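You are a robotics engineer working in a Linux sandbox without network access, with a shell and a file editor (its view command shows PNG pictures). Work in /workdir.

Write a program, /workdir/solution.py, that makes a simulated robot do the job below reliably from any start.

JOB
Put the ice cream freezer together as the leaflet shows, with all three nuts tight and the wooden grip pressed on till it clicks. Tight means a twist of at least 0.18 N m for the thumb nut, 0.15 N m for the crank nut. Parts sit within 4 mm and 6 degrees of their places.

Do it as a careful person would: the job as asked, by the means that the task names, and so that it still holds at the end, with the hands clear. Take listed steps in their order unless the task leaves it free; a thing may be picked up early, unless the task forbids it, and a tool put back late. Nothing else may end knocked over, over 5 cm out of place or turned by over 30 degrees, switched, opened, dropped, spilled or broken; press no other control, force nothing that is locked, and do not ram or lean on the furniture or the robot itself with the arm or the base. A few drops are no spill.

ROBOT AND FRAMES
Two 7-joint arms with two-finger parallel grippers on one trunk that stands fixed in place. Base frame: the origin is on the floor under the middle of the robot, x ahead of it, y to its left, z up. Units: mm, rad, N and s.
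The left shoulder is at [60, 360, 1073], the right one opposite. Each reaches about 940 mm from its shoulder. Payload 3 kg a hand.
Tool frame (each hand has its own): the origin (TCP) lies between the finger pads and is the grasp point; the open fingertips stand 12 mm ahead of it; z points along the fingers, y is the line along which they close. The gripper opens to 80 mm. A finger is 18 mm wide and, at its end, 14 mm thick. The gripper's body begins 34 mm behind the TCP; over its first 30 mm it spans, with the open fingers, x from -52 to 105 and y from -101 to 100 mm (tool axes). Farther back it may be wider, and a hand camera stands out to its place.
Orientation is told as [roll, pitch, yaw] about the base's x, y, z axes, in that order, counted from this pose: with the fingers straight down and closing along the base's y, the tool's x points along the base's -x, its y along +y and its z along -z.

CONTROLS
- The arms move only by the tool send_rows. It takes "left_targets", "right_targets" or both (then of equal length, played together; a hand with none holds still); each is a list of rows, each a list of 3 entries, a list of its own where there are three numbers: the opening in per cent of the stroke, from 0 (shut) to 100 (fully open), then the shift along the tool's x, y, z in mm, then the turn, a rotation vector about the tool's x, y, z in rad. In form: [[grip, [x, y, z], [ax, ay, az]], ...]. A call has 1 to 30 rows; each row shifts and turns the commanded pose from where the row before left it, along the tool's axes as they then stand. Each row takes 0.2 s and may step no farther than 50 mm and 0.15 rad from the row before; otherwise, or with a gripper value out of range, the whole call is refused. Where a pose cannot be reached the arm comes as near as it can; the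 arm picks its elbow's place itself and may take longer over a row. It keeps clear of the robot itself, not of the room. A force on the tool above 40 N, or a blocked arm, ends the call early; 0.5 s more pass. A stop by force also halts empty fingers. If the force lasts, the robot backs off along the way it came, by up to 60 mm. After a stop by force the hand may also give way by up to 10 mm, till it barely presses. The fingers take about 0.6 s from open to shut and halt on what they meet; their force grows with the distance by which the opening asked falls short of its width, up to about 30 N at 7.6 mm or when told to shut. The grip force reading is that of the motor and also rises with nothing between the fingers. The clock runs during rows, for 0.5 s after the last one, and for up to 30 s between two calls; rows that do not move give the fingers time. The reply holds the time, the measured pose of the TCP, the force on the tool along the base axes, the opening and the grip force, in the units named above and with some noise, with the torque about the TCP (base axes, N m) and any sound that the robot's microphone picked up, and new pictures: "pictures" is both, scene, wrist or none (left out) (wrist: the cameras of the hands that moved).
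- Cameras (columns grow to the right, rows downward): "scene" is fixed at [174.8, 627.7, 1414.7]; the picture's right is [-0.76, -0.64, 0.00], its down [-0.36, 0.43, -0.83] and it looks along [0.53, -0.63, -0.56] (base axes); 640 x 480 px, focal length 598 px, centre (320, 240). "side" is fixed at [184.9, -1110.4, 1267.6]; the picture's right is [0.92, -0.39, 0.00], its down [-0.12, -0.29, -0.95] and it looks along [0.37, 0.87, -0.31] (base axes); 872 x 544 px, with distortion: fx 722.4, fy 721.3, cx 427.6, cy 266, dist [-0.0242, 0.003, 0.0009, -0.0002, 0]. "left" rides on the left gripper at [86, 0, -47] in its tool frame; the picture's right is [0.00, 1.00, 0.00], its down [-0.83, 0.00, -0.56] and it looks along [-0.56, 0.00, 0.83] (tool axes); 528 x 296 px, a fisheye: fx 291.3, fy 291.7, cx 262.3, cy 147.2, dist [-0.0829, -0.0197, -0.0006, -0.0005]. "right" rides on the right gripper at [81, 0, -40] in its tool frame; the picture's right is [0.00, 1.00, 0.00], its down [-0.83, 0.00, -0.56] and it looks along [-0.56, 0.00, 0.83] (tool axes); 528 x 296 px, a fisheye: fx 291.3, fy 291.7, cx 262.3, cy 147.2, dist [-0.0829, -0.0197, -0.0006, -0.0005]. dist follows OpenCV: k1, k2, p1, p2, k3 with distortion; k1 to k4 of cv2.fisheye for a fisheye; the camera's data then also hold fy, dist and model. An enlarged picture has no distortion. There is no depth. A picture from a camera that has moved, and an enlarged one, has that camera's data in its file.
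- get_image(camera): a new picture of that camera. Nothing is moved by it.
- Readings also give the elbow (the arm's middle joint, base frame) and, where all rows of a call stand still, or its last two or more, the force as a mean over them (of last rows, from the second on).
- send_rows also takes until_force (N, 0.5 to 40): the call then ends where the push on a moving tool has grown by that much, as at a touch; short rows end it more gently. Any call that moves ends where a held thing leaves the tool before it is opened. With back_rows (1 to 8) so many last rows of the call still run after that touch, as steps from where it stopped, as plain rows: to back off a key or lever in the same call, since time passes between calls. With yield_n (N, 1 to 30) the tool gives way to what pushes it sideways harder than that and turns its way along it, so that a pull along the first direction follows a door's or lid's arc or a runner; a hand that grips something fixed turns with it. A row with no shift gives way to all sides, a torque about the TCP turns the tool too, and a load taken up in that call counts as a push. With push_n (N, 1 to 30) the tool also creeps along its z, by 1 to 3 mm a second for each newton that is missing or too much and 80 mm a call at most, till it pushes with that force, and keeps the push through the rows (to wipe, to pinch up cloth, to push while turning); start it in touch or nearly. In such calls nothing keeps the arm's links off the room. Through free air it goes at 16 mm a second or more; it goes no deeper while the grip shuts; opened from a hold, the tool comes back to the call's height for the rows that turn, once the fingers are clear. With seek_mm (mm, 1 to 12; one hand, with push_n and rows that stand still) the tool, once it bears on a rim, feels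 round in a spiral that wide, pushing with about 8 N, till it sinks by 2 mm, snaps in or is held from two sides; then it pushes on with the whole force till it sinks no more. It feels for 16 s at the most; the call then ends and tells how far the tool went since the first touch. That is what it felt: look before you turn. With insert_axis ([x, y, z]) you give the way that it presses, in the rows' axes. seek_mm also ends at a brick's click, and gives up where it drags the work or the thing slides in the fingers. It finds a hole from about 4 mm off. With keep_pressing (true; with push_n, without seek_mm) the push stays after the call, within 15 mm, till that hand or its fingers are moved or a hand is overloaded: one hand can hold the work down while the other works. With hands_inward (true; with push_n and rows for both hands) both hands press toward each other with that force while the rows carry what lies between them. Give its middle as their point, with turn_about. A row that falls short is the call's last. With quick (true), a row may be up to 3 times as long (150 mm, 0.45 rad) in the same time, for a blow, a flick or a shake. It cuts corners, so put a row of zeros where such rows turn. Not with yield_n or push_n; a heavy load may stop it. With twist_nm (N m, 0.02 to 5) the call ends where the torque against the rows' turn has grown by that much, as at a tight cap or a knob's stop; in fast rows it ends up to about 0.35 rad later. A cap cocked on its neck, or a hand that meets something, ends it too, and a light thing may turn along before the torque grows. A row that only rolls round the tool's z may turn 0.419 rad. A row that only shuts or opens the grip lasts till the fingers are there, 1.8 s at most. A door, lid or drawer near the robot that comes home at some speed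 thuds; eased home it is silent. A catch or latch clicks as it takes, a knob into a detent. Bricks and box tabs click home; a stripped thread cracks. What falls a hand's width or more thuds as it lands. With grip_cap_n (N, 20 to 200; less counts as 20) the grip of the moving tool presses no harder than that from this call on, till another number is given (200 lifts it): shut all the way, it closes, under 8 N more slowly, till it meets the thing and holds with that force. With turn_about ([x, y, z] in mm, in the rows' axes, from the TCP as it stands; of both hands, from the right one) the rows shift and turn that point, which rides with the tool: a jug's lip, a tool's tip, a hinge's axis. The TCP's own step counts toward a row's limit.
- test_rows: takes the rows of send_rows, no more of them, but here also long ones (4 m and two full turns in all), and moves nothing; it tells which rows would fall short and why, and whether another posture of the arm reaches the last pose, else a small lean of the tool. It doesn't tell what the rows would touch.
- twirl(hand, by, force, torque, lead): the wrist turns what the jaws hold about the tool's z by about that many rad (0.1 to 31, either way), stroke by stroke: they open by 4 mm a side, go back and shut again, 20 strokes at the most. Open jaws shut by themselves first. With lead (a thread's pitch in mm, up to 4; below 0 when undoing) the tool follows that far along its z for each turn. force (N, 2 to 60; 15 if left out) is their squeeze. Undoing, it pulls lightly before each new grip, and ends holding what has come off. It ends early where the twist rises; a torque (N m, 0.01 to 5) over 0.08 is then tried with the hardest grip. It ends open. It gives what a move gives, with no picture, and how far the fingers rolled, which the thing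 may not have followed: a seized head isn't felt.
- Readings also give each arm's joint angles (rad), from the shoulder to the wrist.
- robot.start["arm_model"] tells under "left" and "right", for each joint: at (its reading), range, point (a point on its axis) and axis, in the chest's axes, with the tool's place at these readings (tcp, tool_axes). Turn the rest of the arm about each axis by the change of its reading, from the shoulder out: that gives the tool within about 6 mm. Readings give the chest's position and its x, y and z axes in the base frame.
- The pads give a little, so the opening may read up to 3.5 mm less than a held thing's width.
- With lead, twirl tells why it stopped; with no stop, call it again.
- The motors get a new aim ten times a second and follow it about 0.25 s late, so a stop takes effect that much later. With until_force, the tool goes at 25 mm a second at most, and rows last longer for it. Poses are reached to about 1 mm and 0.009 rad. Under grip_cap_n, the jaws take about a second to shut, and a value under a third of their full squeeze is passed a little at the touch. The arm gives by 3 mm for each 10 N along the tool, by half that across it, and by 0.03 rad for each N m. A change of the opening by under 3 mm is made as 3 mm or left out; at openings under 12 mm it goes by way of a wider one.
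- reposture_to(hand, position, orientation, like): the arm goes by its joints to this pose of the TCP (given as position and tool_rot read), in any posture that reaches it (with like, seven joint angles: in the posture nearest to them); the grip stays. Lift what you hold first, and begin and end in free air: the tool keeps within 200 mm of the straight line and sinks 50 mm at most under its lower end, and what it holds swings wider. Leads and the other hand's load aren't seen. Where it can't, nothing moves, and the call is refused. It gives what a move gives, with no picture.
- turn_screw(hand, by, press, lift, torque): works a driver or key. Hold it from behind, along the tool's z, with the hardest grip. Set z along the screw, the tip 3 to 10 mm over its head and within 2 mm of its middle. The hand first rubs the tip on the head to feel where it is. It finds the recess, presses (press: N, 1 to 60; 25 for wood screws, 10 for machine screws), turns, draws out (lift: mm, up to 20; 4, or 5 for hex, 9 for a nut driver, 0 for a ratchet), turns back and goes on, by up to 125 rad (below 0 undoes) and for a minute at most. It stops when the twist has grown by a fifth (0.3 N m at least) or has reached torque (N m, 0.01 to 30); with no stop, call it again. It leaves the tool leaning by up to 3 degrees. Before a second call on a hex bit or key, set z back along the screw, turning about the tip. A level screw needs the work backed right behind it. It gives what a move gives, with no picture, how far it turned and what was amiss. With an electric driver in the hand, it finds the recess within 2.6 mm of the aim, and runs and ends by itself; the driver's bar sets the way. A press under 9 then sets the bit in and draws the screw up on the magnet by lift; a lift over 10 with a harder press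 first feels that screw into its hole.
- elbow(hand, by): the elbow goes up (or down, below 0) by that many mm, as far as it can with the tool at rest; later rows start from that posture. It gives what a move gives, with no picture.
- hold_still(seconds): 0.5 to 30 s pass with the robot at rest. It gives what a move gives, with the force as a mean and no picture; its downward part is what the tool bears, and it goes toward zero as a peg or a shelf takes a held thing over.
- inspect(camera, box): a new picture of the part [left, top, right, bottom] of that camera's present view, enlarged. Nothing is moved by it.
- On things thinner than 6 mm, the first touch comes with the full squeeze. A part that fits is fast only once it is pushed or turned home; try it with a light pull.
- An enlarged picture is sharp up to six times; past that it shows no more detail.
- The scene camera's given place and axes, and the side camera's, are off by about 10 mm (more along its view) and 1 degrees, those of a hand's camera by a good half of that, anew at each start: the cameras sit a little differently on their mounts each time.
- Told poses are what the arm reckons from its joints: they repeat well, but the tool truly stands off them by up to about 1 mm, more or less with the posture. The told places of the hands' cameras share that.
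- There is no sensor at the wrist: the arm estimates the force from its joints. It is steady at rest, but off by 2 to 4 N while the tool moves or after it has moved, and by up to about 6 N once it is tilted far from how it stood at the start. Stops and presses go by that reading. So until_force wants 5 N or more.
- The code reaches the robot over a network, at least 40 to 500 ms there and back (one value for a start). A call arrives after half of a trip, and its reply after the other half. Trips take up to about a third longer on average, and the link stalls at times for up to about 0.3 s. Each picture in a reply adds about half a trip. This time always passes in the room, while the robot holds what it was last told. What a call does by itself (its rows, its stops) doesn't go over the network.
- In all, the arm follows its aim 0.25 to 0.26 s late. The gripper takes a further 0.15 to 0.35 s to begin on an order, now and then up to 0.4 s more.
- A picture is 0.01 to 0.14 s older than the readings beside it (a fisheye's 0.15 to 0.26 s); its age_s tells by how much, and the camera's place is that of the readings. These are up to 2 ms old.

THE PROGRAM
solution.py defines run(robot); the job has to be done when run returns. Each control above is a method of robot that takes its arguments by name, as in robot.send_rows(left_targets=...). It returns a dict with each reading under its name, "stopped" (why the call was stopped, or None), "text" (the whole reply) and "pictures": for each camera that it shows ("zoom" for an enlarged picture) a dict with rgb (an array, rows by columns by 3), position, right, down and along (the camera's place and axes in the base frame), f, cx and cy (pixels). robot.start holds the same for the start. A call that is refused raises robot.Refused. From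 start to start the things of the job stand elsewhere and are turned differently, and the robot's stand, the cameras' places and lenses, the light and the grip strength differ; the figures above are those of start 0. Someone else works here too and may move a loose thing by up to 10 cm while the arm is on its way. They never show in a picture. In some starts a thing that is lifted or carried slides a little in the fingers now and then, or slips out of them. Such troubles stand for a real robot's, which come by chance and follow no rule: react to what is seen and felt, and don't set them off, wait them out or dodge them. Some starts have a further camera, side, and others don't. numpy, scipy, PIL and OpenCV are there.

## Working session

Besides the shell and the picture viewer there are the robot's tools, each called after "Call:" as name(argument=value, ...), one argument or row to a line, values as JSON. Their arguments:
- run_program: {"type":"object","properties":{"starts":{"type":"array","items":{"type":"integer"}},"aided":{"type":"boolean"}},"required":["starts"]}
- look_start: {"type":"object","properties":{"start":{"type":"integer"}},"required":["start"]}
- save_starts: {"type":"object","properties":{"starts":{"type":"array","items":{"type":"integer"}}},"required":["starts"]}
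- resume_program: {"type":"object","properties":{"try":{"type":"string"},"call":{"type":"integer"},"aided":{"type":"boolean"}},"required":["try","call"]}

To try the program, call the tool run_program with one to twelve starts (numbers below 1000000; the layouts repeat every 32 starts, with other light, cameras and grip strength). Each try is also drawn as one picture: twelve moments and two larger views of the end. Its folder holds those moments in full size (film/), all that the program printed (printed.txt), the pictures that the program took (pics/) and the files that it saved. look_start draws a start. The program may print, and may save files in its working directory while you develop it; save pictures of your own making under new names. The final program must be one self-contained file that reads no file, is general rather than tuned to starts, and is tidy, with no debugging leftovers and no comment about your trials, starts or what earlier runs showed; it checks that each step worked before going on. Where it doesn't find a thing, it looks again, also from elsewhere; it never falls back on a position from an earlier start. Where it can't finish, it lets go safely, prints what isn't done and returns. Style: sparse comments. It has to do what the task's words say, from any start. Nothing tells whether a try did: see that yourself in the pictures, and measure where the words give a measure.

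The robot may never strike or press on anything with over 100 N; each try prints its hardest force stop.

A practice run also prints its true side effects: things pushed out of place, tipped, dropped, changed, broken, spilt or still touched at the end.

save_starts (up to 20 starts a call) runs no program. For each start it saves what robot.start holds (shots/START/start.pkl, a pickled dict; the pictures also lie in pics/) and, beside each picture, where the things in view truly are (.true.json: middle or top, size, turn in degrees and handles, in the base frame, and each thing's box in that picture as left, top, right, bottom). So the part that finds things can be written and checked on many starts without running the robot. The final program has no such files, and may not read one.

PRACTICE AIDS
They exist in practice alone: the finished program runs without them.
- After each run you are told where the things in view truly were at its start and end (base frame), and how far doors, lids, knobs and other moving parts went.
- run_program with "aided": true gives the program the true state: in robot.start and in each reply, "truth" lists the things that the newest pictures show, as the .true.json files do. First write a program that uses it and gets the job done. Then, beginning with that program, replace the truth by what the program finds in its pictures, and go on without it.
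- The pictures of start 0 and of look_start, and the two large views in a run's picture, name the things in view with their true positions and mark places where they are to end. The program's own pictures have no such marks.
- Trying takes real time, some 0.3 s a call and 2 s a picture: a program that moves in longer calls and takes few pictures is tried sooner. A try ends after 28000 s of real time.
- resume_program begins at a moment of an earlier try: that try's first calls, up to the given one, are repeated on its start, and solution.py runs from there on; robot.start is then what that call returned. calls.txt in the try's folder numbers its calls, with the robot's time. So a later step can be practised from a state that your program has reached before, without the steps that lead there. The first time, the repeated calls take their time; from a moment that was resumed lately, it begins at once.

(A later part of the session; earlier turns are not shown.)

```bash
cd /workdir; ls -R runs/004_start0; cat runs/004_start0/calls.txt; cat runs/004_start0/printed.txt | head -120; ls
```

```text
runs/004_start0:
calls.txt
film
film.png
l1_left.png
l1z_zoom.png
l2_left.png
l2z_zoom.png
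l3_left.png
l3z_zoom.png
leaf0_zoom.png
pics
printed.txt
r1_right.png
r1z_zoom.png
solution.py

runs/004_start0/film:
00_0s.png
01_0s.png
02_0s.png
03_7s.png
04_7s.png
05_7s.png
06_7s.png
07_7s.png
08_7s.png
09_9s.png
10_9s.png
11_9s.png

runs/004_start0/pics:
000_left.json
000_left.png
000_right.json
000_right.png
000_scene.json
000_scene.png
000_side.json
000_side.png
001_zoom.json
001_zoom.png
003_left.json
003_left.png
004_zoom.json
004_zoom.png
006_left.json
006_left.png
007_zoom.json
007_zoom.png
010_left.json
010_left.png
011_zoom.json
011_zoom.png
013_right.json
013_right.png
014_zoom.json
014_zoom.png
1 0.1 s inspect
2 1.8 s send_rows
3 1.9 s get_image
4 2.0 s inspect
5 4.2 s send_rows
6 4.2 s get_image
7 4.3 s inspect
8 6.5 s send_rows
9 6.6 s get_image
10 6.7 s inspect
11 8.8 s send_rows
12 8.8 s get_image
13 9.0 s inspect
leaf0 zoom {'position': array([ 174.8,  627.7, 1414.7]), 'right': array([-0.7646, -0.6445,  0.    ]), 'down': array([-0.3616,  0.4289, -0.8278]), 'along': array([ 0.5336, -0.6329, -0.561 ]), 'f': 1103.6, 'cx': 590.8, 'cy': 295.4, 'age_s': 0.025} (480, 640, 3)
clock: 1.8
left_position: [700.1, 30.1, 1080.1]
left_tool_rot: [0.0, -0.595, 0.002]
left_contact_force: [-2.2, -1.3, 2.1]
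left_moment: [0.13, 0.04, 0.04]
left_opening: 80.1
left_grip_force: 0.1
left_joint angles: [0.513, 0.307, -0.014, 1.81, -0.531, 0.555, 0.892]
left_elbow: [211.9, 275.0, 1349.2]
right_position: [514.0, -359.0, 1043.6]
right_tool_rot: [0.0, 0.0, 0.0]
right_contact_force: [0.6, -0.2, -0.9]
right_moment: [-0.02, 0.09, 0.01]
right_opening: 80.1
right_grip_force: 0.1
right_joint angles: [-0.016, -0.248, 0.017, 2.419, 0.005, 0.97, -0.002]
right_elbow: [62.0, -359.1, 1399.9]
left joints allow a turn about the tool's z of: [4.712, -1.222]
chest position: [0.1, 0.2, 1073.0]
chest axes: [[1.0, 0.0, 0.0], [0.0, 1.0, -0.0001], [0.0, 0.0001, 1.0]]
l1 left {'position': array([ 601.7,   30. , 1071.4]), 'right': array([-4.e-04,  1.e+00, -2.e-04]), 'down': array([3.708e-01, 4.000e-04, 9.287e-01]), 'along': array([ 9.287e-01,  2.000e-04, -3.708e-01]), 'f': 291.3, 'cx': 262.3, 'cy': 147.2, 'fy': 291.7, 'dist': array([-0.0829, -0.0197, -0.0006, -0.0005]), 'model': 'fisheye', 'age_s': 0.219} (296, 528, 3)
l1z zoom {'position': array([ 601.5,   29.8, 1071.4]), 'right': array([ 5.e-04,  1.e+00, -7.e-04]), 'down': array([3.704e-01, 5.000e-04, 9.289e-01]), 'along': array([ 9.289e-01, -7.000e-04, -3.704e-01]), 'f': 507.3, 'cx': 259.9, 'cy': 256.8, 'age_s': 0.205} (528, 528, 3)
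clock: 4.2
left_position: [850.8, 29.3, 1031.4]
left_tool_rot: [0.0, -0.6, 0.002]
left_contact_force: [-1.1, -1.9, 1.4]
left_moment: [0.31, 0.06, 0.02]
left_opening: 80.1
left_grip_force: 0.0
left_joint angles: [0.412, 0.826, 0.016, 1.121, -0.398, 0.675, 0.667]
left_elbow: [323.1, 243.1, 1226.8]
right_position: [514.0, -359.1, 1043.6]
right_tool_rot: [0.0, 0.0, 0.0]
right_contact_force: [-1.4, -0.6, -0.7]
right_moment: [0.02, -0.12, 0.04]
right_opening: 80.1
right_grip_force: 0.0
right_joint angles: [-0.016, -0.248, 0.017, 2.419, 0.005, 0.97, -0.002]
right_elbow: [62.0, -359.1, 1399.9]
left joints allow a turn about the tool's z of: [4.538, -1.745]
chest position: [0.1, 0.1, 1073.0]
chest axes: [[1.0, 0.0, 0.0], [0.0, 1.0, 0.0], [0.0, 0.0, 1.0]]
l2 left {'position': array([ 752.4,   29.7, 1022.2]), 'right': array([-6.e-04,  1.e+00, -1.e-04]), 'down': array([3.651e-01, 3.000e-04, 9.310e-01]), 'along': array([ 9.310e-01,  6.000e-04, -3.651e-01]), 'f': 291.3, 'cx': 262.3, 'cy': 147.2, 'fy': 291.7, 'dist': array([-0.0829, -0.0197, -0.0006, -0.0005]), 'model': 'fisheye', 'age_s': 0.216} (296, 528, 3)
l2z zoom {'position': array([ 752.4,   29.7, 1022.2]), 'right': array([-6.e-04,  1.e+00, -1.e-04]), 'down': array([3.65e-01, 3.00e-04, 9.31e-01]), 'along': array([ 9.31e-01,  6.00e-04, -3.65e-01]), 'f': 385.0, 'cx': 259.7, 'cy': 261.9, 'age_s': 0.202} (528, 528, 3)
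clock: 6.5
left_position: [825.0, 30.0, 1019.7]
left_tool_rot: [0.002, -0.214, -0.003]
left_contact_force: [-1.2, -1.5, 0.6]
left_moment: [0.29, 0.02, 0.07]
left_opening: 80.1
left_grip_force: 0.1
left_joint angles: [0.405, 1.176, 0.098, 0.384, -0.183, 1.389, 0.447]
left_elbow: [354.0, 225.0, 1117.9]
left hand out of reach, approached as far as the arm can: row 4 (row 4: the arm is stretched; short by 6.0 mm and 0.105 rad)
right_position: [514.0, -359.1, 1043.6]
right_tool_rot: [0.0, 0.0, 0.0]
right_contact_force: [-0.9, -1.0, -0.9]
right_moment: [0.04, -0.04, 0.02]
right_opening: 80.1
right_grip_force: 0.0
right_joint angles: [-0.016, -0.248, 0.017, 2.419, 0.005, 0.97, -0.002]
right_elbow: [62.0, -359.1, 1399.9]
left joints allow a turn about the tool's z of: [4.189, -1.571]
chest position: [0.1, 0.1, 1073.0]
chest axes: [[1.0, 0.0, 0.0], [0.0, 1.0, 0.0], [0.0, 0.0, 1.0]]
l3 left {'position': array([ 730. ,   31. , 1049.2]), 'right': array([4.2e-03, 1.0e+00, 4.0e-04]), 'down': array([ 0.6879, -0.0032,  0.7258]), 'along': array([ 0.7258, -0.0028, -0.6879]), 'f': 291.3, 'cx': 262.3, 'cy': 147.2, 'fy': 291.7, 'dist': array([-0.0829, -0.0197, -0.0006, -0.0005]), 'model': 'fisheye', 'age_s': 0.233} (296, 528, 3)
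l3z zoom {'position': array([ 730.1,   30.9, 1047.6]), 'right': array([5.1e-03, 1.0e+00, 9.0e-04]), 'down': array([ 0.689 , -0.0041,  0.7248]), 'along': array([ 0.7248, -0.0031, -0.689 ]), 'f': 385.0, 'cx': 259.7, 'cy': 261.9, 'age_s': 0.209} (528, 528, 3)
clock: 8.8
left_position: [824.5, 30.3, 1020.2]
left_tool_rot: [0.002, -0.214, -0.003]
left_contact_force: [0.0, -2.2, 0.3]
left_moment: [0.27, 0.04, 0.04]
left_opening: 80.1
left_grip_force: 0.0
left_joint angles: [0.407, 1.19, 0.098, 0.36, -0.185, 1.4, 0.445]
left_elbow: [353.8, 225.1, 1114.0]
right_position: [700.7, -259.9, 900.5]
right_tool_rot: [0.0, 0.002, -0.002]
right_contact_force: [-0.3, 0.7, -1.1]
right_moment: [-0.21, -0.12, 0.02]
right_opening: 80.1
right_grip_force: 0.2
right_joint angles: [0.086, 0.504, 0.075, 1.82, -0.051, 0.82, 0.188]
right_elbow: [283.2, -335.0, 1310.1]
right joints allow a turn about the tool's z of: [2.443, -4.363]
chest position: [-0.0, 0.2, 1073.0]
chest axes: [[1.0, 0.0, 0.0001], [0.0, 1.0, -0.0001], [-0.0001, 0.0001, 1.0]]
r1 right {'position': array([ 620. , -259. ,  941.3]), 'right': array([ 0.0012,  1.    , -0.0011]), 'down': array([ 8.285e-01, -4.000e-04,  5.599e-01]), 'along': array([ 0.5599, -0.0016, -0.8285]), 'f': 291.3, 'cx': 262.3, 'cy': 147.2, 'fy': 291.7, 'dist': array([-0.0829, -0.0197, -0.0006, -0.0005]), 'model': 'fisheye', 'age_s': 0.173} (296, 528, 3)
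r1z zoom {'position': array([ 619.7, -259.2,  940.8]), 'right': array([ 1.e-03,  1.e+00, -7.e-04]), 'down': array([ 8.280e-01, -4.000e-04,  5.607e-01]), 'along': array([ 0.5607, -0.0012, -0.828 ]), 'f': 385.0, 'cx': 259.7, 'cy': 261.9, 'age_s': 0.159} (528, 528, 3)
pics
runs
shots
solution.py
start0
tab.py
```

```bash
cd /workdir/runs/004_start0; python3 -c "
import cv2
a=cv2.imread('l2z_zoom.png');cv2.imwrite('/tmp/a.png',cv2.resize(cv2.rotate(a,cv2.ROTATE_180),None,fx=2,fy=2,interpolation=cv2.INTER_CUBIC))
"
```

```text
(no output)
```

View /workdir/runs/004_start0/leaf0_zoom.png

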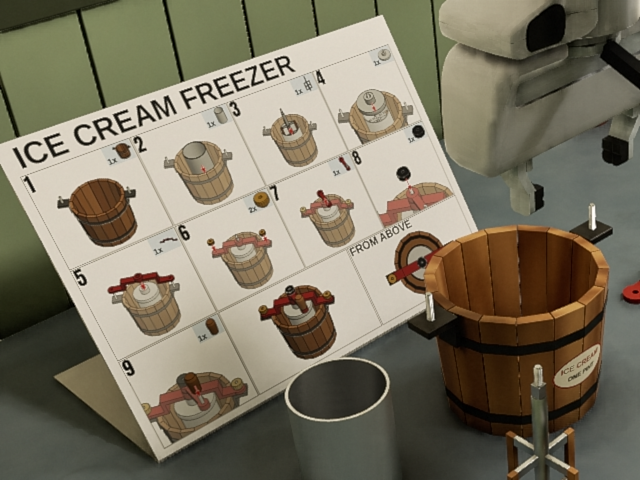

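View /tmp/a.png

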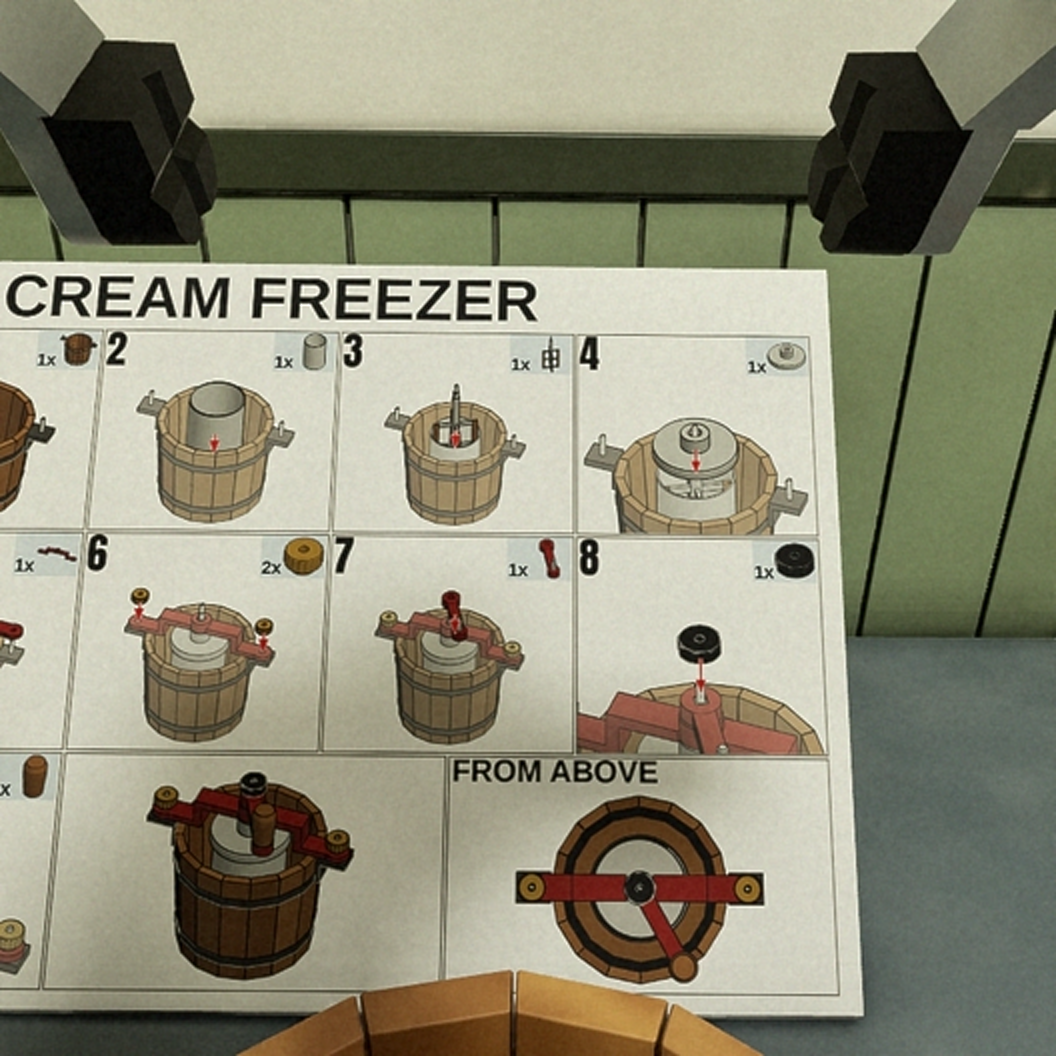

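View /workdir/runs/004_start0/r1z_zoom.png

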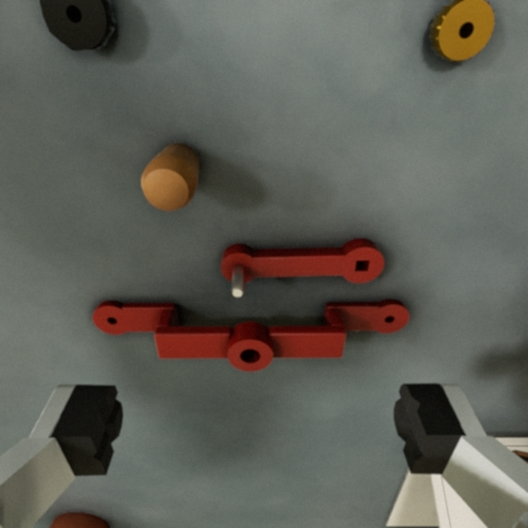

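```bash
mkdir -p /workdir/dev; cd /workdir; cat > dev/base.py <<'E'
import numpy as np, cv2, pickle
from scipy.spatial.transform import Rotation as Rot
R0=np.diag([-1.,1,-1])
def rot(rpy): return Rot.from_euler('xyz',rpy).as_matrix()@R0
def Rz(a): return Rot.from_rotvec([0,0,a]).as_matrix()
def Ry(a): return Rot.from_rotvec([0,a,0]).as_matrix()
def pose(yaw,tilt=0,head=None):
    head=yaw if head is None else head
    return Rz(head)@Ry(-tilt)@Rz(yaw-head)@R0
class H:
    def __init__(s,robot,name):
        s.r=robot;s.n=name;s.up(robot.start);s.p=s.mp.copy();s.R=s.mR.copy();s.g=100
    def up(s,d):
        s.d=d;s.mp=np.array(d[s.n+'_position']);s.mR=rot(d[s.n+'_tool_rot'])
    def go(s,p,R=None,step=40,**kw):
        p=np.array(p,float);R=s.R if R is None else R
        rv=Rot.from_matrix(s.R.T@R).as_rotvec()
        n=int(max(1,np.ceil(np.linalg.norm(p-s.p)/step),np.ceil(np.linalg.norm(rv)/.14)))
        rows=[];Rc=s.R
        for i in range(n):
            rows.append([s.g,(Rc.T@(p-s.p)/n).tolist(),(rv/n).tolist()]);Rc=Rc@Rot.from_rotvec(rv/n).as_matrix()
        d=s.r.send_rows(**{s.n+'_targets':rows},**kw);s.p=p;s.R=R;s.up(d)
        if d['stopped'] or 'reach' in d['text']: s.p=s.mp.copy();s.R=s.mR.copy()
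        s.say();return d
    def say(s):
        d=s.d;n=s.n
        print(n,d['clock'],d[n+'_position'],d[n+'_tool_rot'],'F',d[n+'_contact_force'],'M',d[n+'_moment'],'o',d[n+'_opening'],d[n+'_grip_force'],d['stopped'],[l for l in d['text'].split('\n') if not l.startswith(('left_','right_','chest','clock')) and 'joints allow' not in l])
    def grip(s,g,**kw):
        s.g=g;d=s.r.send_rows(**{s.n+'_targets':[[g,[0,0,0],[0,0,0]]]},**kw);s.up(d);s.say();return d
    def zoom(s,name,P,half):
        s.r.hold_still(seconds=0.5)
        cam=s.r.get_image(camera=s.n)['pictures'][s.n] if not hasattr(s,'K') else None
        u=proj(cam,np.array([P],float))[0]
        d=s.r.inspect(camera=s.n,box=[int(max(0,u[0]-half)),int(max(0,u[1]-half)),int(min(528,u[0]+half)),int(min(296,u[1]+half))])
        save(name,d);return d
def proj(c,P):
    v=(P-c['position'])@np.array([c['right'],c['down'],c['along']]).T
    x=v[:,:2]/v[:,2:]
    if c.get('model')=='fisheye':
        r=np.hypot(*x.T)+1e-12;t=np.arctan(r);k=c['dist']
        x=x*(t*(1+k[0]*t**2+k[1]*t**4+k[2]*t**6+k[3]*t**8)/r)[:,None]
    return x*[c['f'],c.get('fy',c['f'])]+[c['cx'],c['cy']]
def save(name,d):
    for c,p in d['pictures'].items():
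        cv2.imwrite(f'{name}.png',p['rgb'][...,::-1])
    pickle.dump(d,open(name+'.pkl','wb'))
E
cat dev/base.py > solution.py; cat >> solution.py <<'E'
def run(robot):
    L=H(robot,'left');R=H(robot,'right')
    L.go([700,100,1060],pose(-1.5))
    L.go([680,31,1010],pose(-np.pi+.001,0.6,0))
    L.zoom('tub_top',[783,31,800],140)
    L.zoom('tub_topz',[783,31,750],50)
    L.go([700,232,1000])
    L.zoom('can_top',[790,232,750],70)
    L.go([700,349,850])
    L.zoom('lid_top',[793,349,760],100)
    L.go([700,349,1000])
    L.go([550,168,1000])
    L.zoom('dash_top',[628,168,800],80)
    L.go([550,168,1060])
    L.go([550,250,1060],pose(-1.5))
    L.go([500,250,1060],pose(0))
    L.go([500,250,960],pose(0,0.6))
    L.zoom('dash_side',[628,168,831],140)
    L.zoom('dash_sidez',[628,168,900],45)
    L.go([640,349,900],pose(0,0.6))
    L.go([660,349,820],pose(0,0.6))
    L.zoom('lid_side',[793,349,754],70)
    L.zoom('can_side',[790,232,800],100)
    L.go([600,349,1050],pose(0))
    R.go([700,-260,900],pose(0,0.3))
    R.go([700,-250,850],pose(0,0.5))
    R.zoom('bridge_side',[780,-260,760],150)
    R.zoom('crank_side',[748,-231,760],90)
    R.go([560,-200,850],pose(0,0.3))
    R.zoom('nut_side',[616,-165,748],40)
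    R.go([560,-330,850],pose(0,0.3))
    R.zoom('cnut_side',[610,-341,748],40)
    R.zoom('grip_side',[682,-305,762],50)
    R.go([600,-200,1000],pose(0,0.3))
    R.go([680,-120,950],pose(0.3,0.5))
    R.zoom('ear_side',[781,-74,885],60)
    R.zoom('tub_side',[783,31,820],150)
E
```

```text
(no output)
```

Call:
run_program(
  starts=[0],
  aided=true,
)

```text
start 0: the program ran to its end; ended at 57 s after 67 calls; force stops 0; side effects: none; picture: runs/005_start0/film.png
truly, at the start (base frame, mm): freezer tub middle [783.0, 31.0, 820.0], turned -91.0 degrees; cream can middle [790.0, 232.0, 799.0], turned -93.0 degrees; dasher middle [628.0, 168.0, 831.0], turned -90.0 degrees; can lid middle [793.0, 349.0, 754.0], turned -67.0 degrees; bridge middle [799.0, -265.0, 761.0], turned -90.0 degrees; crank arm middle [748.0, -231.0, 759.0], turned -89.0 degrees; thumb nut middle [616.0, -165.0, 748.0], turned 25.0 degrees; thumb nut middle [580.0, -217.0, 748.0], turned -18.0 degrees; crank nut middle [610.0, -341.0, 748.0], turned 4.0 degrees; wooden grip middle [682.0, -305.0, 762.0], turned -26.0 degrees
truly, at the end (base frame, mm): freezer tub middle [783.0, 31.0, 820.0], turned -91.0 degrees; cream can middle [790.0, 232.0, 799.0], turned -93.0 degrees; dasher middle [628.0, 168.0, 831.0], turned -90.0 degrees; can lid middle [793.0, 349.0, 754.0], turned -67.0 degrees; bridge middle [799.0, -265.0, 761.0], turned -90.0 degrees; crank arm middle [748.0, -231.0, 759.0], turned -89.0 degrees; thumb nut middle [616.0, -165.0, 748.0], turned 25.0 degrees; thumb nut middle [580.0, -217.0, 748.0], turned -18.0 degrees; crank nut middle [610.0, -341.0, 748.0], turned 4.0 degrees; wooden grip middle [682.0, -305.0, 762.0], turned -26.0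 degrees; leaflet middle [1049.0, 109.0, 873.0], turned -90.0 degrees
left 2.8 [700.1, 100.6, 1059.5] [-0.004, 0.002, -1.499] F [-0.2, -1.0, 1.4] M [0.17, 0.03, 0.05] o 80.1 0.1 None []
left 6.0 [679.8, 30.7, 1009.9] [0.0, 0.595, 3.14] F [-1.0, -1.4, 0.6] M [0.22, 0.03, 0.15] o 80.1 0.1 None []
left 10.3 [700.3, 231.3, 999.1] [0.003, 0.597, -3.142] F [-3.3, -2.0, 3.6] M [0.28, -0.03, 0.11] o 80.1 0.0 None []
left 13.2 [699.6, 348.6, 849.8] [0.005, 0.599, -3.14] F [-2.0, -0.5, 1.6] M [0.26, -0.05, 0.01] o 80.1 0.0 None []
left 16.1 [699.8, 348.5, 999.8] [0.002, 0.597, -3.14] F [-2.3, -2.7, 0.2] M [0.29, -0.1, 0.04] o 80.1 0.1 None []
left 17.9 [549.9, 168.1, 999.8] [0.002, 0.597, -3.138] F [-0.9, -1.4, 2.1] M [0.32, 0.08, 0.14] o 80.1 0.0 None []
left 20.2 [549.8, 168.4, 1059.3] [0.004, 0.595, -3.14] F [0.0, -1.7, -0.7] M [0.23, 0.01, 0.14] o 80.1 0.1 None []
left 23.4 [549.8, 250.4, 1060.0] [-0.002, -0.002, -1.499] F [-2.0, -1.2, 1.0] M [0.17, -0.21, -0.05] o 80.1 0.0 None []
left 26.1 [499.8, 250.6, 1059.6] [0.0, -0.002, 0.004] F [0.3, -1.4, 0.4] M [0.17, 0.04, 0.07] o 80.1 0.0 None []
left 28.0 [500.0, 249.0, 959.0] [0.0, -0.601, 0.0] F [-3.5, -2.2, 1.5] M [0.38, -0.16, -0.02] o 80.1 0.1 None []
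left 32.9 [640.7, 349.1, 899.4] [0.002, -0.602, 0.002] F [-1.0, -1.4, -0.7] M [0.26, -0.11, 0.13] o 80.1 0.0 None []
left 34.0 [660.4, 348.3, 818.4] [0.0, -0.602, 0.0] F [-2.0, -1.7, 2.5] M [0.29, 0.11, 0.18] o 80.1 0.0 None []
left 38.6 [644.3, 349.1, 876.2] [-0.002, -0.461, 0.001] F [-0.2, -0.2, 0.2] M [0.11, 0.19, 0.12] o 80.1 0.0 None ['left hand out of reach, approached as far as the arm can: row 2 (row 2: joint 6, 7 at its end (1 is at the shoulder); short by 19.0 mm and 0.052 rad)']
right 40.7 [699.9, -259.9, 899.6] [0.002, -0.297, -0.002] F [-0.5, -0.1, -3.3] M [-0.13, -0.25, -0.09] o 80.1 0.0 None []
right 41.9 [699.5, -250.0, 850.2] [0.002, -0.501, -0.004] F [0.5, -0.3, -1.8] M [0.11, 0.01, -0.19] o 80.1 0.1 None []
right 46.0 [559.5, -199.8, 849.8] [0.002, -0.304, 0.001] F [0.2, 0.0, -1.4] M [-0.01, 0.07, -0.14] o 80.1 0.1 None []
right 48.7 [560.3, -330.1, 850.4] [0.001, -0.302, 0.005] F [-0.5, -0.4, -2.3] M [0.08, -0.04, -0.09] o 80.1 0.1 None []
right 53.0 [599.9, -199.5, 999.8] [-0.002, -0.3, 0.0] F [-0.7, 0.3, -1.5] M [-0.15, -0.18, -0.1] o 80.1 0.1 None []
right 54.7 [680.4, -119.7, 950.1] [0.002, -0.499, 0.297] F [-1.1, -0.7, -2.6] M [0.02, -0.26, -0.09] o 80.1 0.1 None []
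```

```bash
cd /workdir; cat > dev/mont.py <<'E'
import sys,cv2,numpy as np
def mont(files,out,cols=3,w=520,flip=False):
    ims=[]
    for f in files:
        a=cv2.imread(f) if isinstance(f,str) else f
        if flip: a=cv2.rotate(a,cv2.ROTATE_180)
        s=w/max(a.shape[:2]);a=cv2.resize(a,None,fx=s,fy=s,interpolation=cv2.INTER_AREA if s<1 else cv2.INTER_CUBIC)
        if isinstance(f,str): cv2.putText(a,f.split('/')[-1][:-4],(3,14),0,.5,(0,255,255),1)
        ims.append(a)
    h=max(a.shape[0] for a in ims)
    rows=(len(ims)+cols-1)//cols
    o=np.zeros((rows*h,cols*w,3),np.uint8)
    for i,a in enumerate(ims): o[i//cols*h:i//cols*h+a.shape[0],i%cols*w:i%cols*w+a.shape[1]]=a
    cv2.imwrite(out,o)
if __name__=='__main__':
    a=sys.argv[1:];flip='-f' in a;a=[x for x in a if x!='-f']
    mont(a[3:],a[0],int(a[1]),int(a[2]),flip)
E
cd runs/005_start0; python3 ../../dev/mont.py /tmp/a.png 3 528 tub_top.png tub_topz.png can_top.png lid_top.png dash_top.png; python3 ../../dev/mont.py /tmp/b.png 3 528 -f dash_side.png dash_sidez.png lid_side.png can_side.png ear_side.png tub_side.png;  python3 ../../dev/mont.py /tmp/c.png 3 528 -f bridge_side.png crank_side.png nut_side.png cnut_side.png grip_side.png
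```

```text
(no output)
```

View /tmp/a.png

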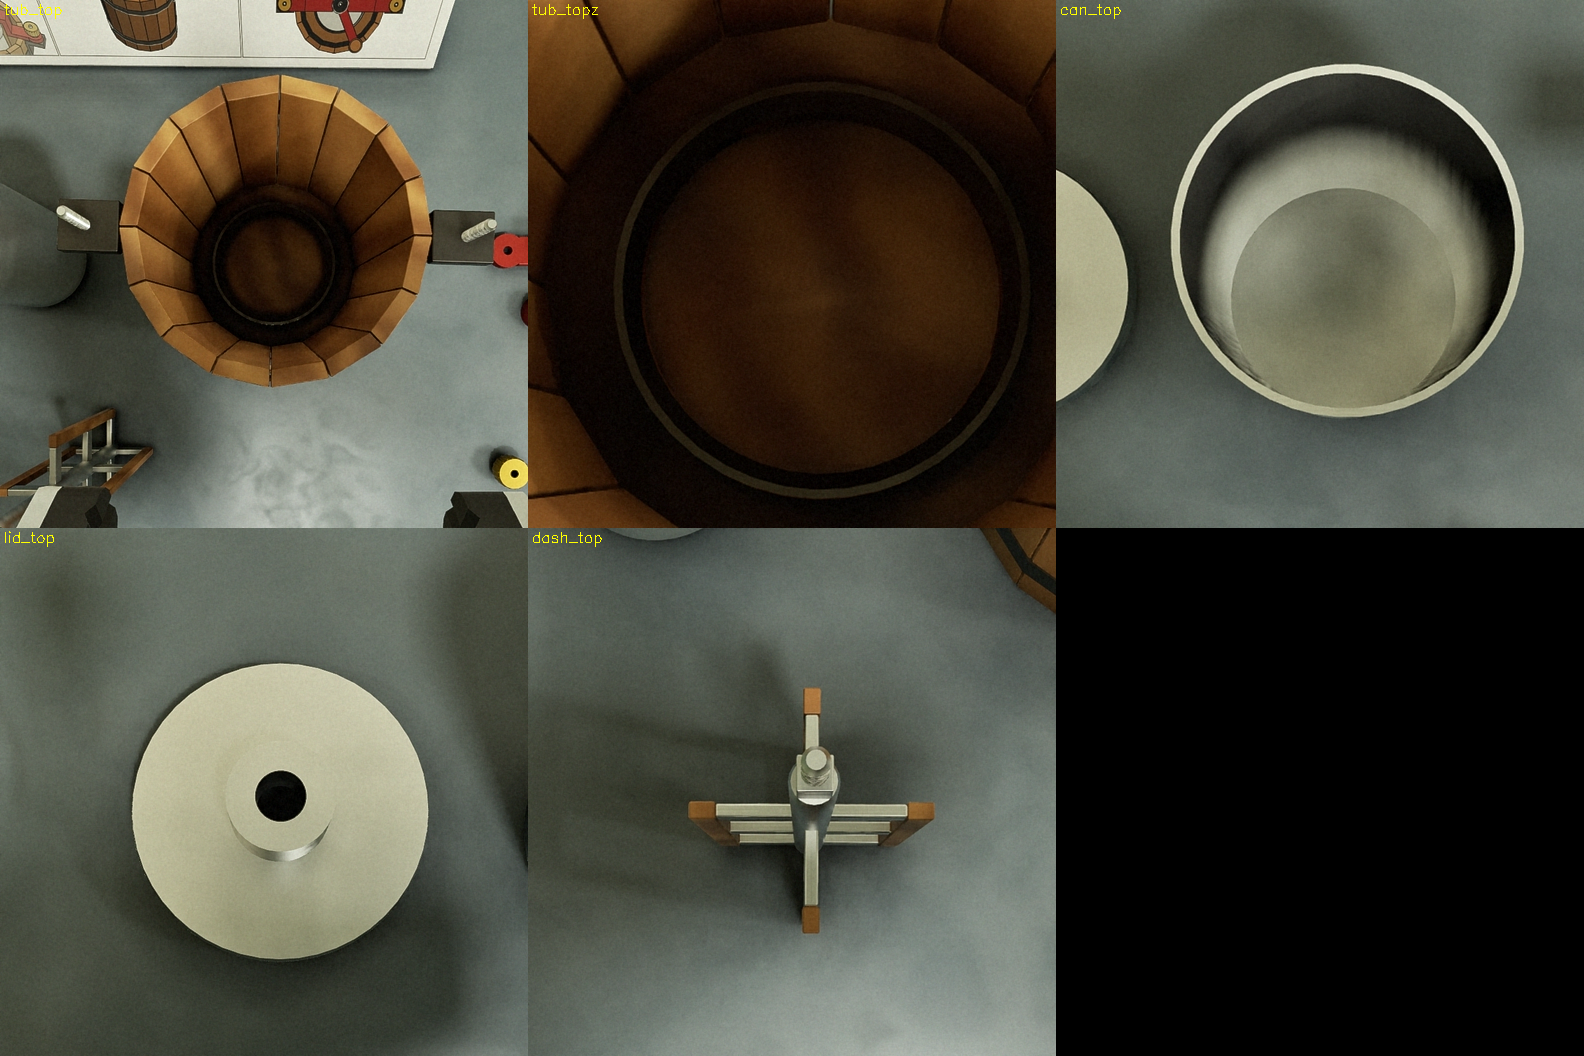

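View /tmp/b.png

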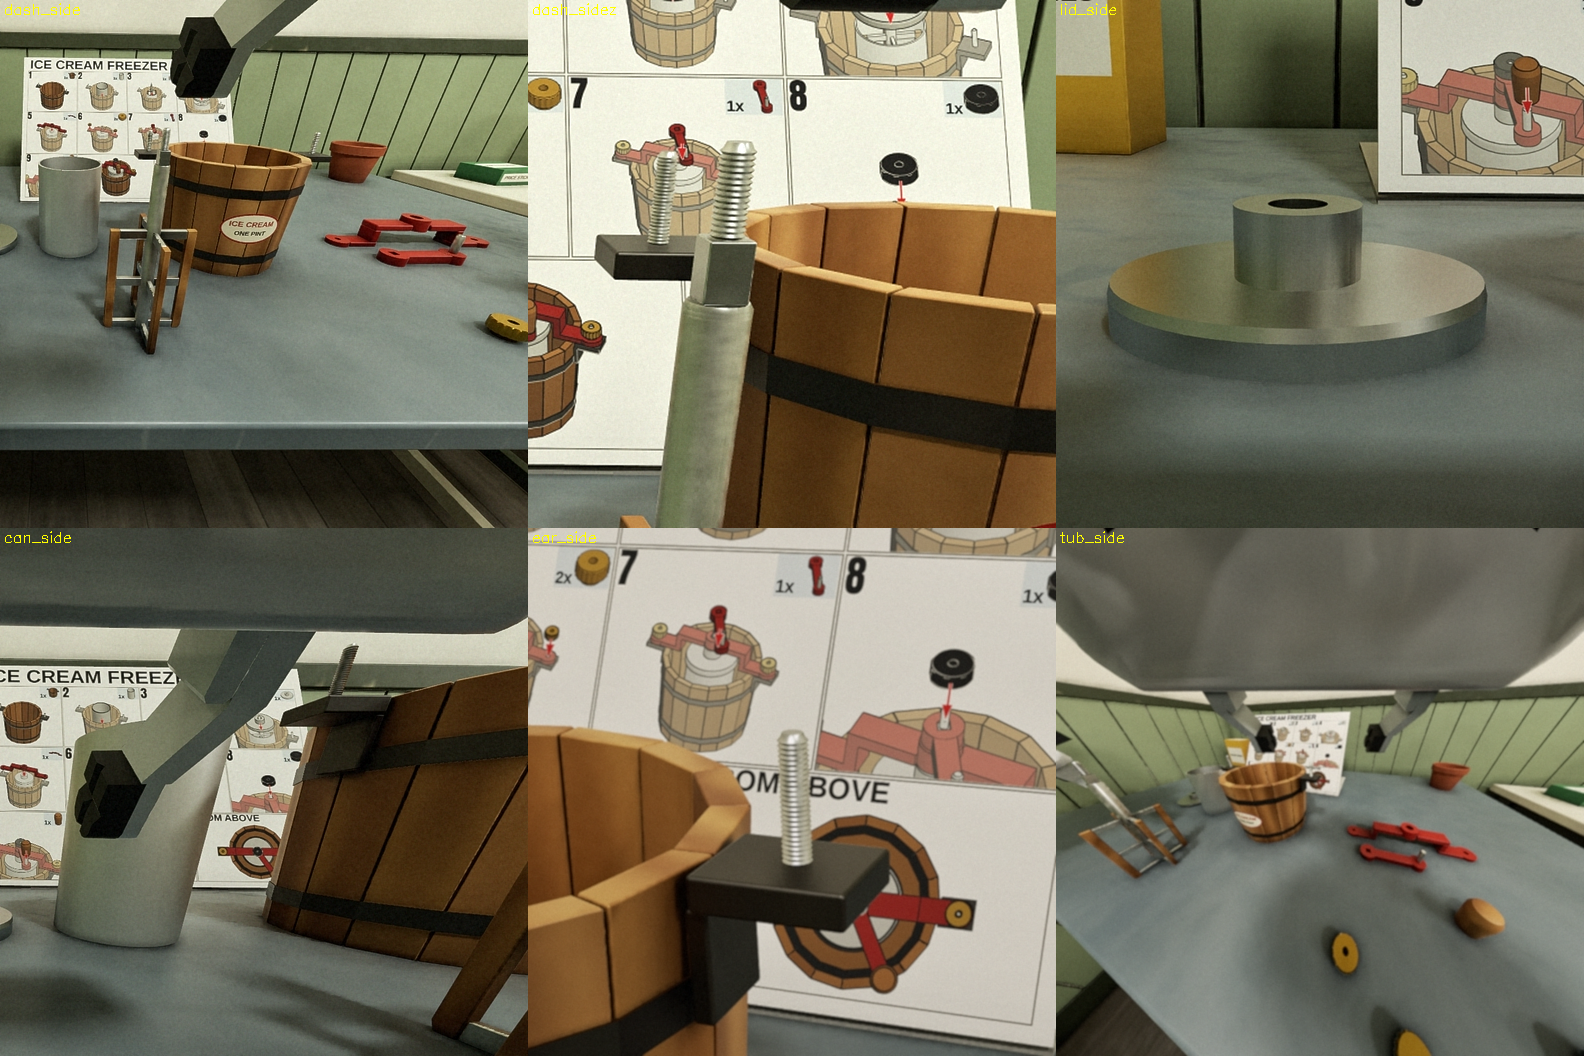

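View /tmp/c.png

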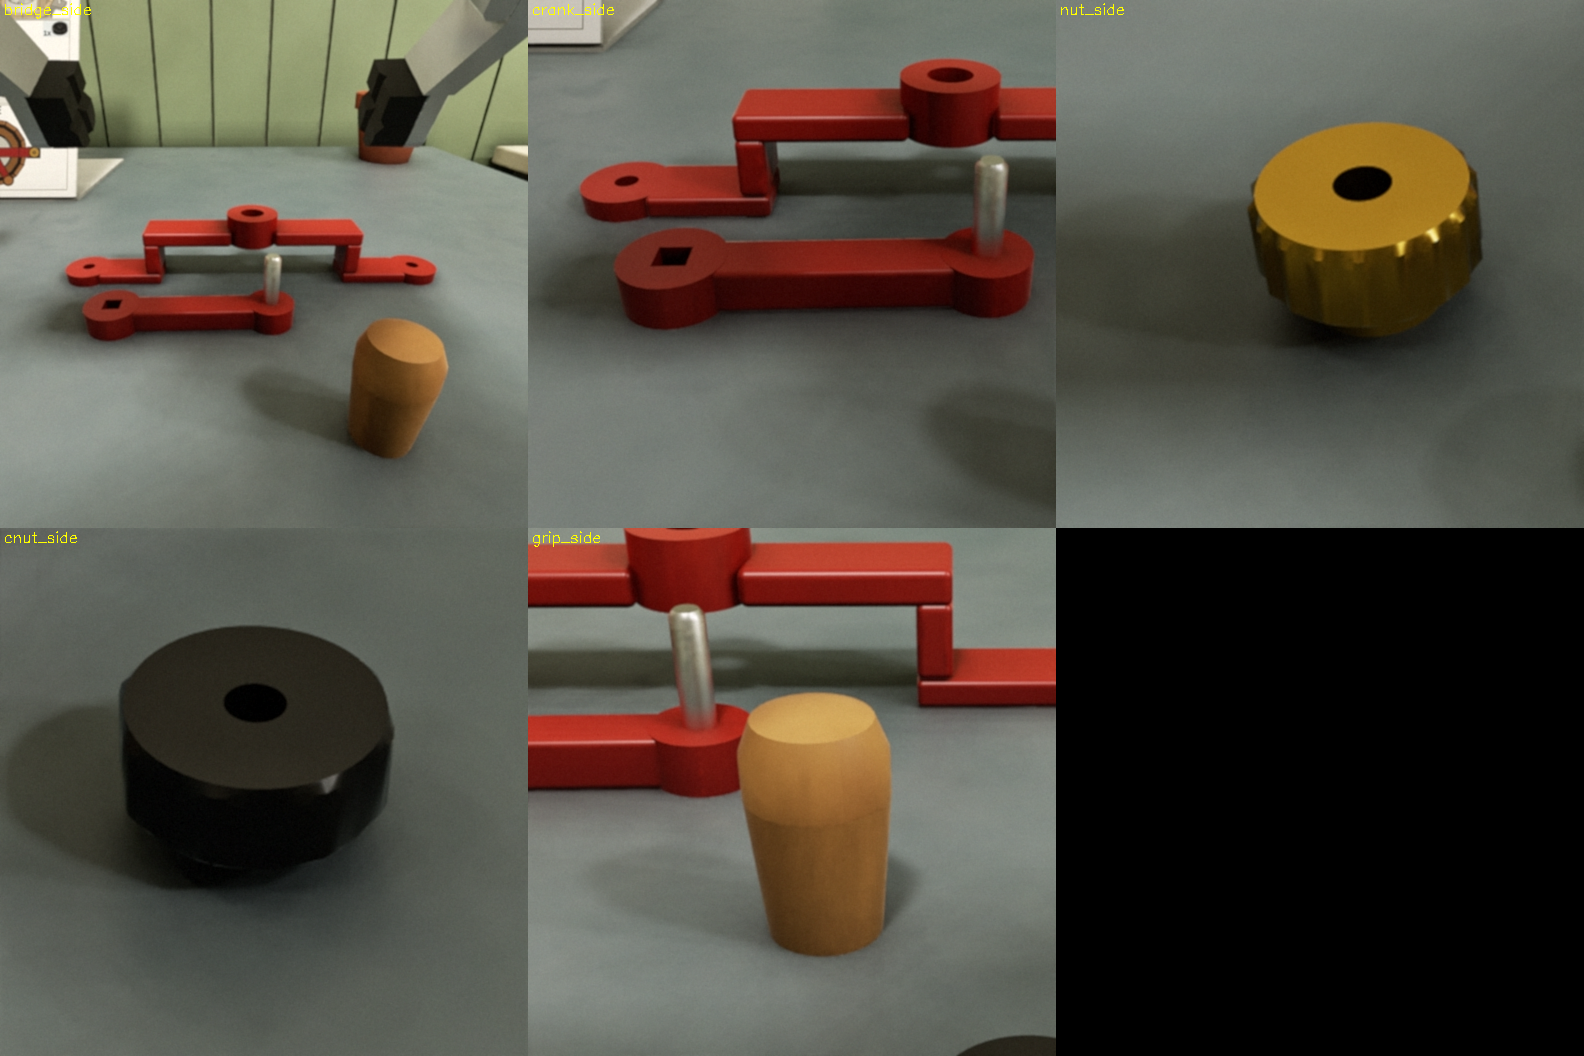

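```bash
cd /workdir; python3 dev/mont.py /tmp/a.png 4 400 $(for i in $(seq 1 24); do echo shots/$i/pics/000_right.png; done); python3 - <<'E'
import pickle,numpy as np
for s in range(0,32,3):
    d=pickle.load(open(f'shots/{s}/start.pkl','rb'))
    for h in('left','right'):
        c=d['pictures'][h];print(s,h,(c['position']-d[h+'_position']).round(1),c['along'],c['f'],c['fy'] if 'fy' in c else None,c['cx'],c['cy'],c.get('dist'),c.get('model'),c['rgb'].shape)
E
```

```text
0 left [-86.2   0.4  47.8] [ 0.5616 -0.0014 -0.8274] 291.3 291.7 262.3 147.2 [-0.0829 -0.0197 -0.0006 -0.0005] fisheye (296, 528, 3)
0 right [-81.1   0.3  40.8] [ 0.5621 -0.0014 -0.827 ] 291.3 291.7 262.3 147.2 [-0.0829 -0.0197 -0.0006 -0.0005] fisheye (296, 528, 3)
3 left [-86.   -0.5  47.9] [ 5.634e-01 -5.000e-04 -8.262e-01] 291.3 291.7 262.3 147.2 [-0.0829 -0.0197 -0.0006 -0.0005] fisheye (296, 528, 3)
3 right [-88.    0.   46.4] [ 5.626e-01 -2.000e-04 -8.267e-01] 291.3 291.7 262.3 147.2 [-0.0829 -0.0197 -0.0006 -0.0005] fisheye (296, 528, 3)
6 left [-86.   -0.5  47.9] [ 0.5638 -0.0035 -0.8259] 291.3 291.7 262.3 147.2 [-0.0829 -0.0197 -0.0006 -0.0005] fisheye (296, 528, 3)
6 right [-86.    0.2  47.6] [ 0.5631 -0.0016 -0.8264] 291.3 291.7 262.3 147.2 [-0.0829 -0.0197 -0.0006 -0.0005] fisheye (296, 528, 3)
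9 left [-85.7   0.3  48.1] [ 0.5618  0.001  -0.8273] 291.3 291.7 262.3 147.2 [-0.0829 -0.0197 -0.0006 -0.0005] fisheye (296, 528, 3)
9 right [-85.7   0.2  47.4] [ 5.628e-01 -1.000e-04 -8.266e-01] 291.3 291.7 262.3 147.2 [-0.0829 -0.0197 -0.0006 -0.0005] fisheye (296, 528, 3)
12 left [-85.2  -1.   48.1] [ 0.5632 -0.0009 -0.8264] 291.3 291.7 262.3 147.2 [-0.0829 -0.0197 -0.0006 -0.0005] fisheye (296, 528, 3)
12 right [-86.3   0.3  47.7] [ 0.5622 -0.0019 -0.8271] 291.3 291.7 262.3 147.2 [-0.0829 -0.0197 -0.0006 -0.0005] fisheye (296, 528, 3)
15 left [-86.4  -1.   48.3] [ 0.5622  0.001  -0.827 ] 291.3 291.7 262.3 147.2 [-0.0829 -0.0197 -0.0006 -0.0005] fisheye (296, 528, 3)
15 right [-85.9   0.5  47.8] [ 0.5622  0.0011 -0.8271] 291.3 291.7 262.3 147.2 [-0.0829 -0.0197 -0.0006 -0.0005] fisheye (296, 528, 3)
18 left [-87.7   0.3  47.2] [ 0.5617 -0.0012 -0.8274] 291.3 291.7 262.3 147.2 [-0.0829 -0.0197 -0.0006 -0.0005] fisheye (296, 528, 3)
18 right [-85.4   0.2  47.9] [ 0.5611 -0.0015 -0.8277] 291.3 291.7 262.3 147.2 [-0.0829 -0.0197 -0.0006 -0.0005] fisheye (296, 528, 3)
21 left [-85.7   0.7  47.8] [ 5.627e-01  1.000e-04 -8.267e-01] 291.3 291.7 262.3 147.2 [-0.0829 -0.0197 -0.0006 -0.0005] fisheye (296, 528, 3)
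21 right [-85.3  -0.3  47.9] [ 0.5623  0.     -0.8269] 291.3 291.7 262.3 147.2 [-0.0829 -0.0197 -0.0006 -0.0005] fisheye (296, 528, 3)
24 left [-86.8   0.4  47.9] [ 0.5629 -0.0015 -0.8265] 291.3 291.7 262.3 147.2 [-0.0829 -0.0197 -0.0006 -0.0005] fisheye (296, 528, 3)
24 right [-85.9   0.5  47.7] [ 5.622e-01 -2.000e-04 -8.269e-01] 291.3 291.7 262.3 147.2 [-0.0829 -0.0197 -0.0006 -0.0005] fisheye (296, 528, 3)
27 left [-85.8   1.1  47.6] [ 0.5608 -0.0011 -0.828 ] 291.3 291.7 262.3 147.2 [-0.0829 -0.0197 -0.0006 -0.0005] fisheye (296, 528, 3)
27 right [-86.7  -0.3  46.7] [ 5.627e-01 -2.000e-04 -8.267e-01] 291.3 291.7 262.3 147.2 [-0.0829 -0.0197 -0.0006 -0.0005] fisheye (296, 528, 3)
30 left [-85.   -0.6  48. ] [ 5.638e-01 -2.000e-04 -8.259e-01] 291.3 291.7 262.3 147.2 [-0.0829 -0.0197 -0.0006 -0.0005] fisheye (296, 528, 3)
30 right [-86.1  -0.2  47.6] [ 5.637e-01 -3.000e-04 -8.260e-01] 291.3 291.7 262.3 147.2 [-0.0829 -0.0197 -0.0006 -0.0005] fisheye (296, 528, 3)
```

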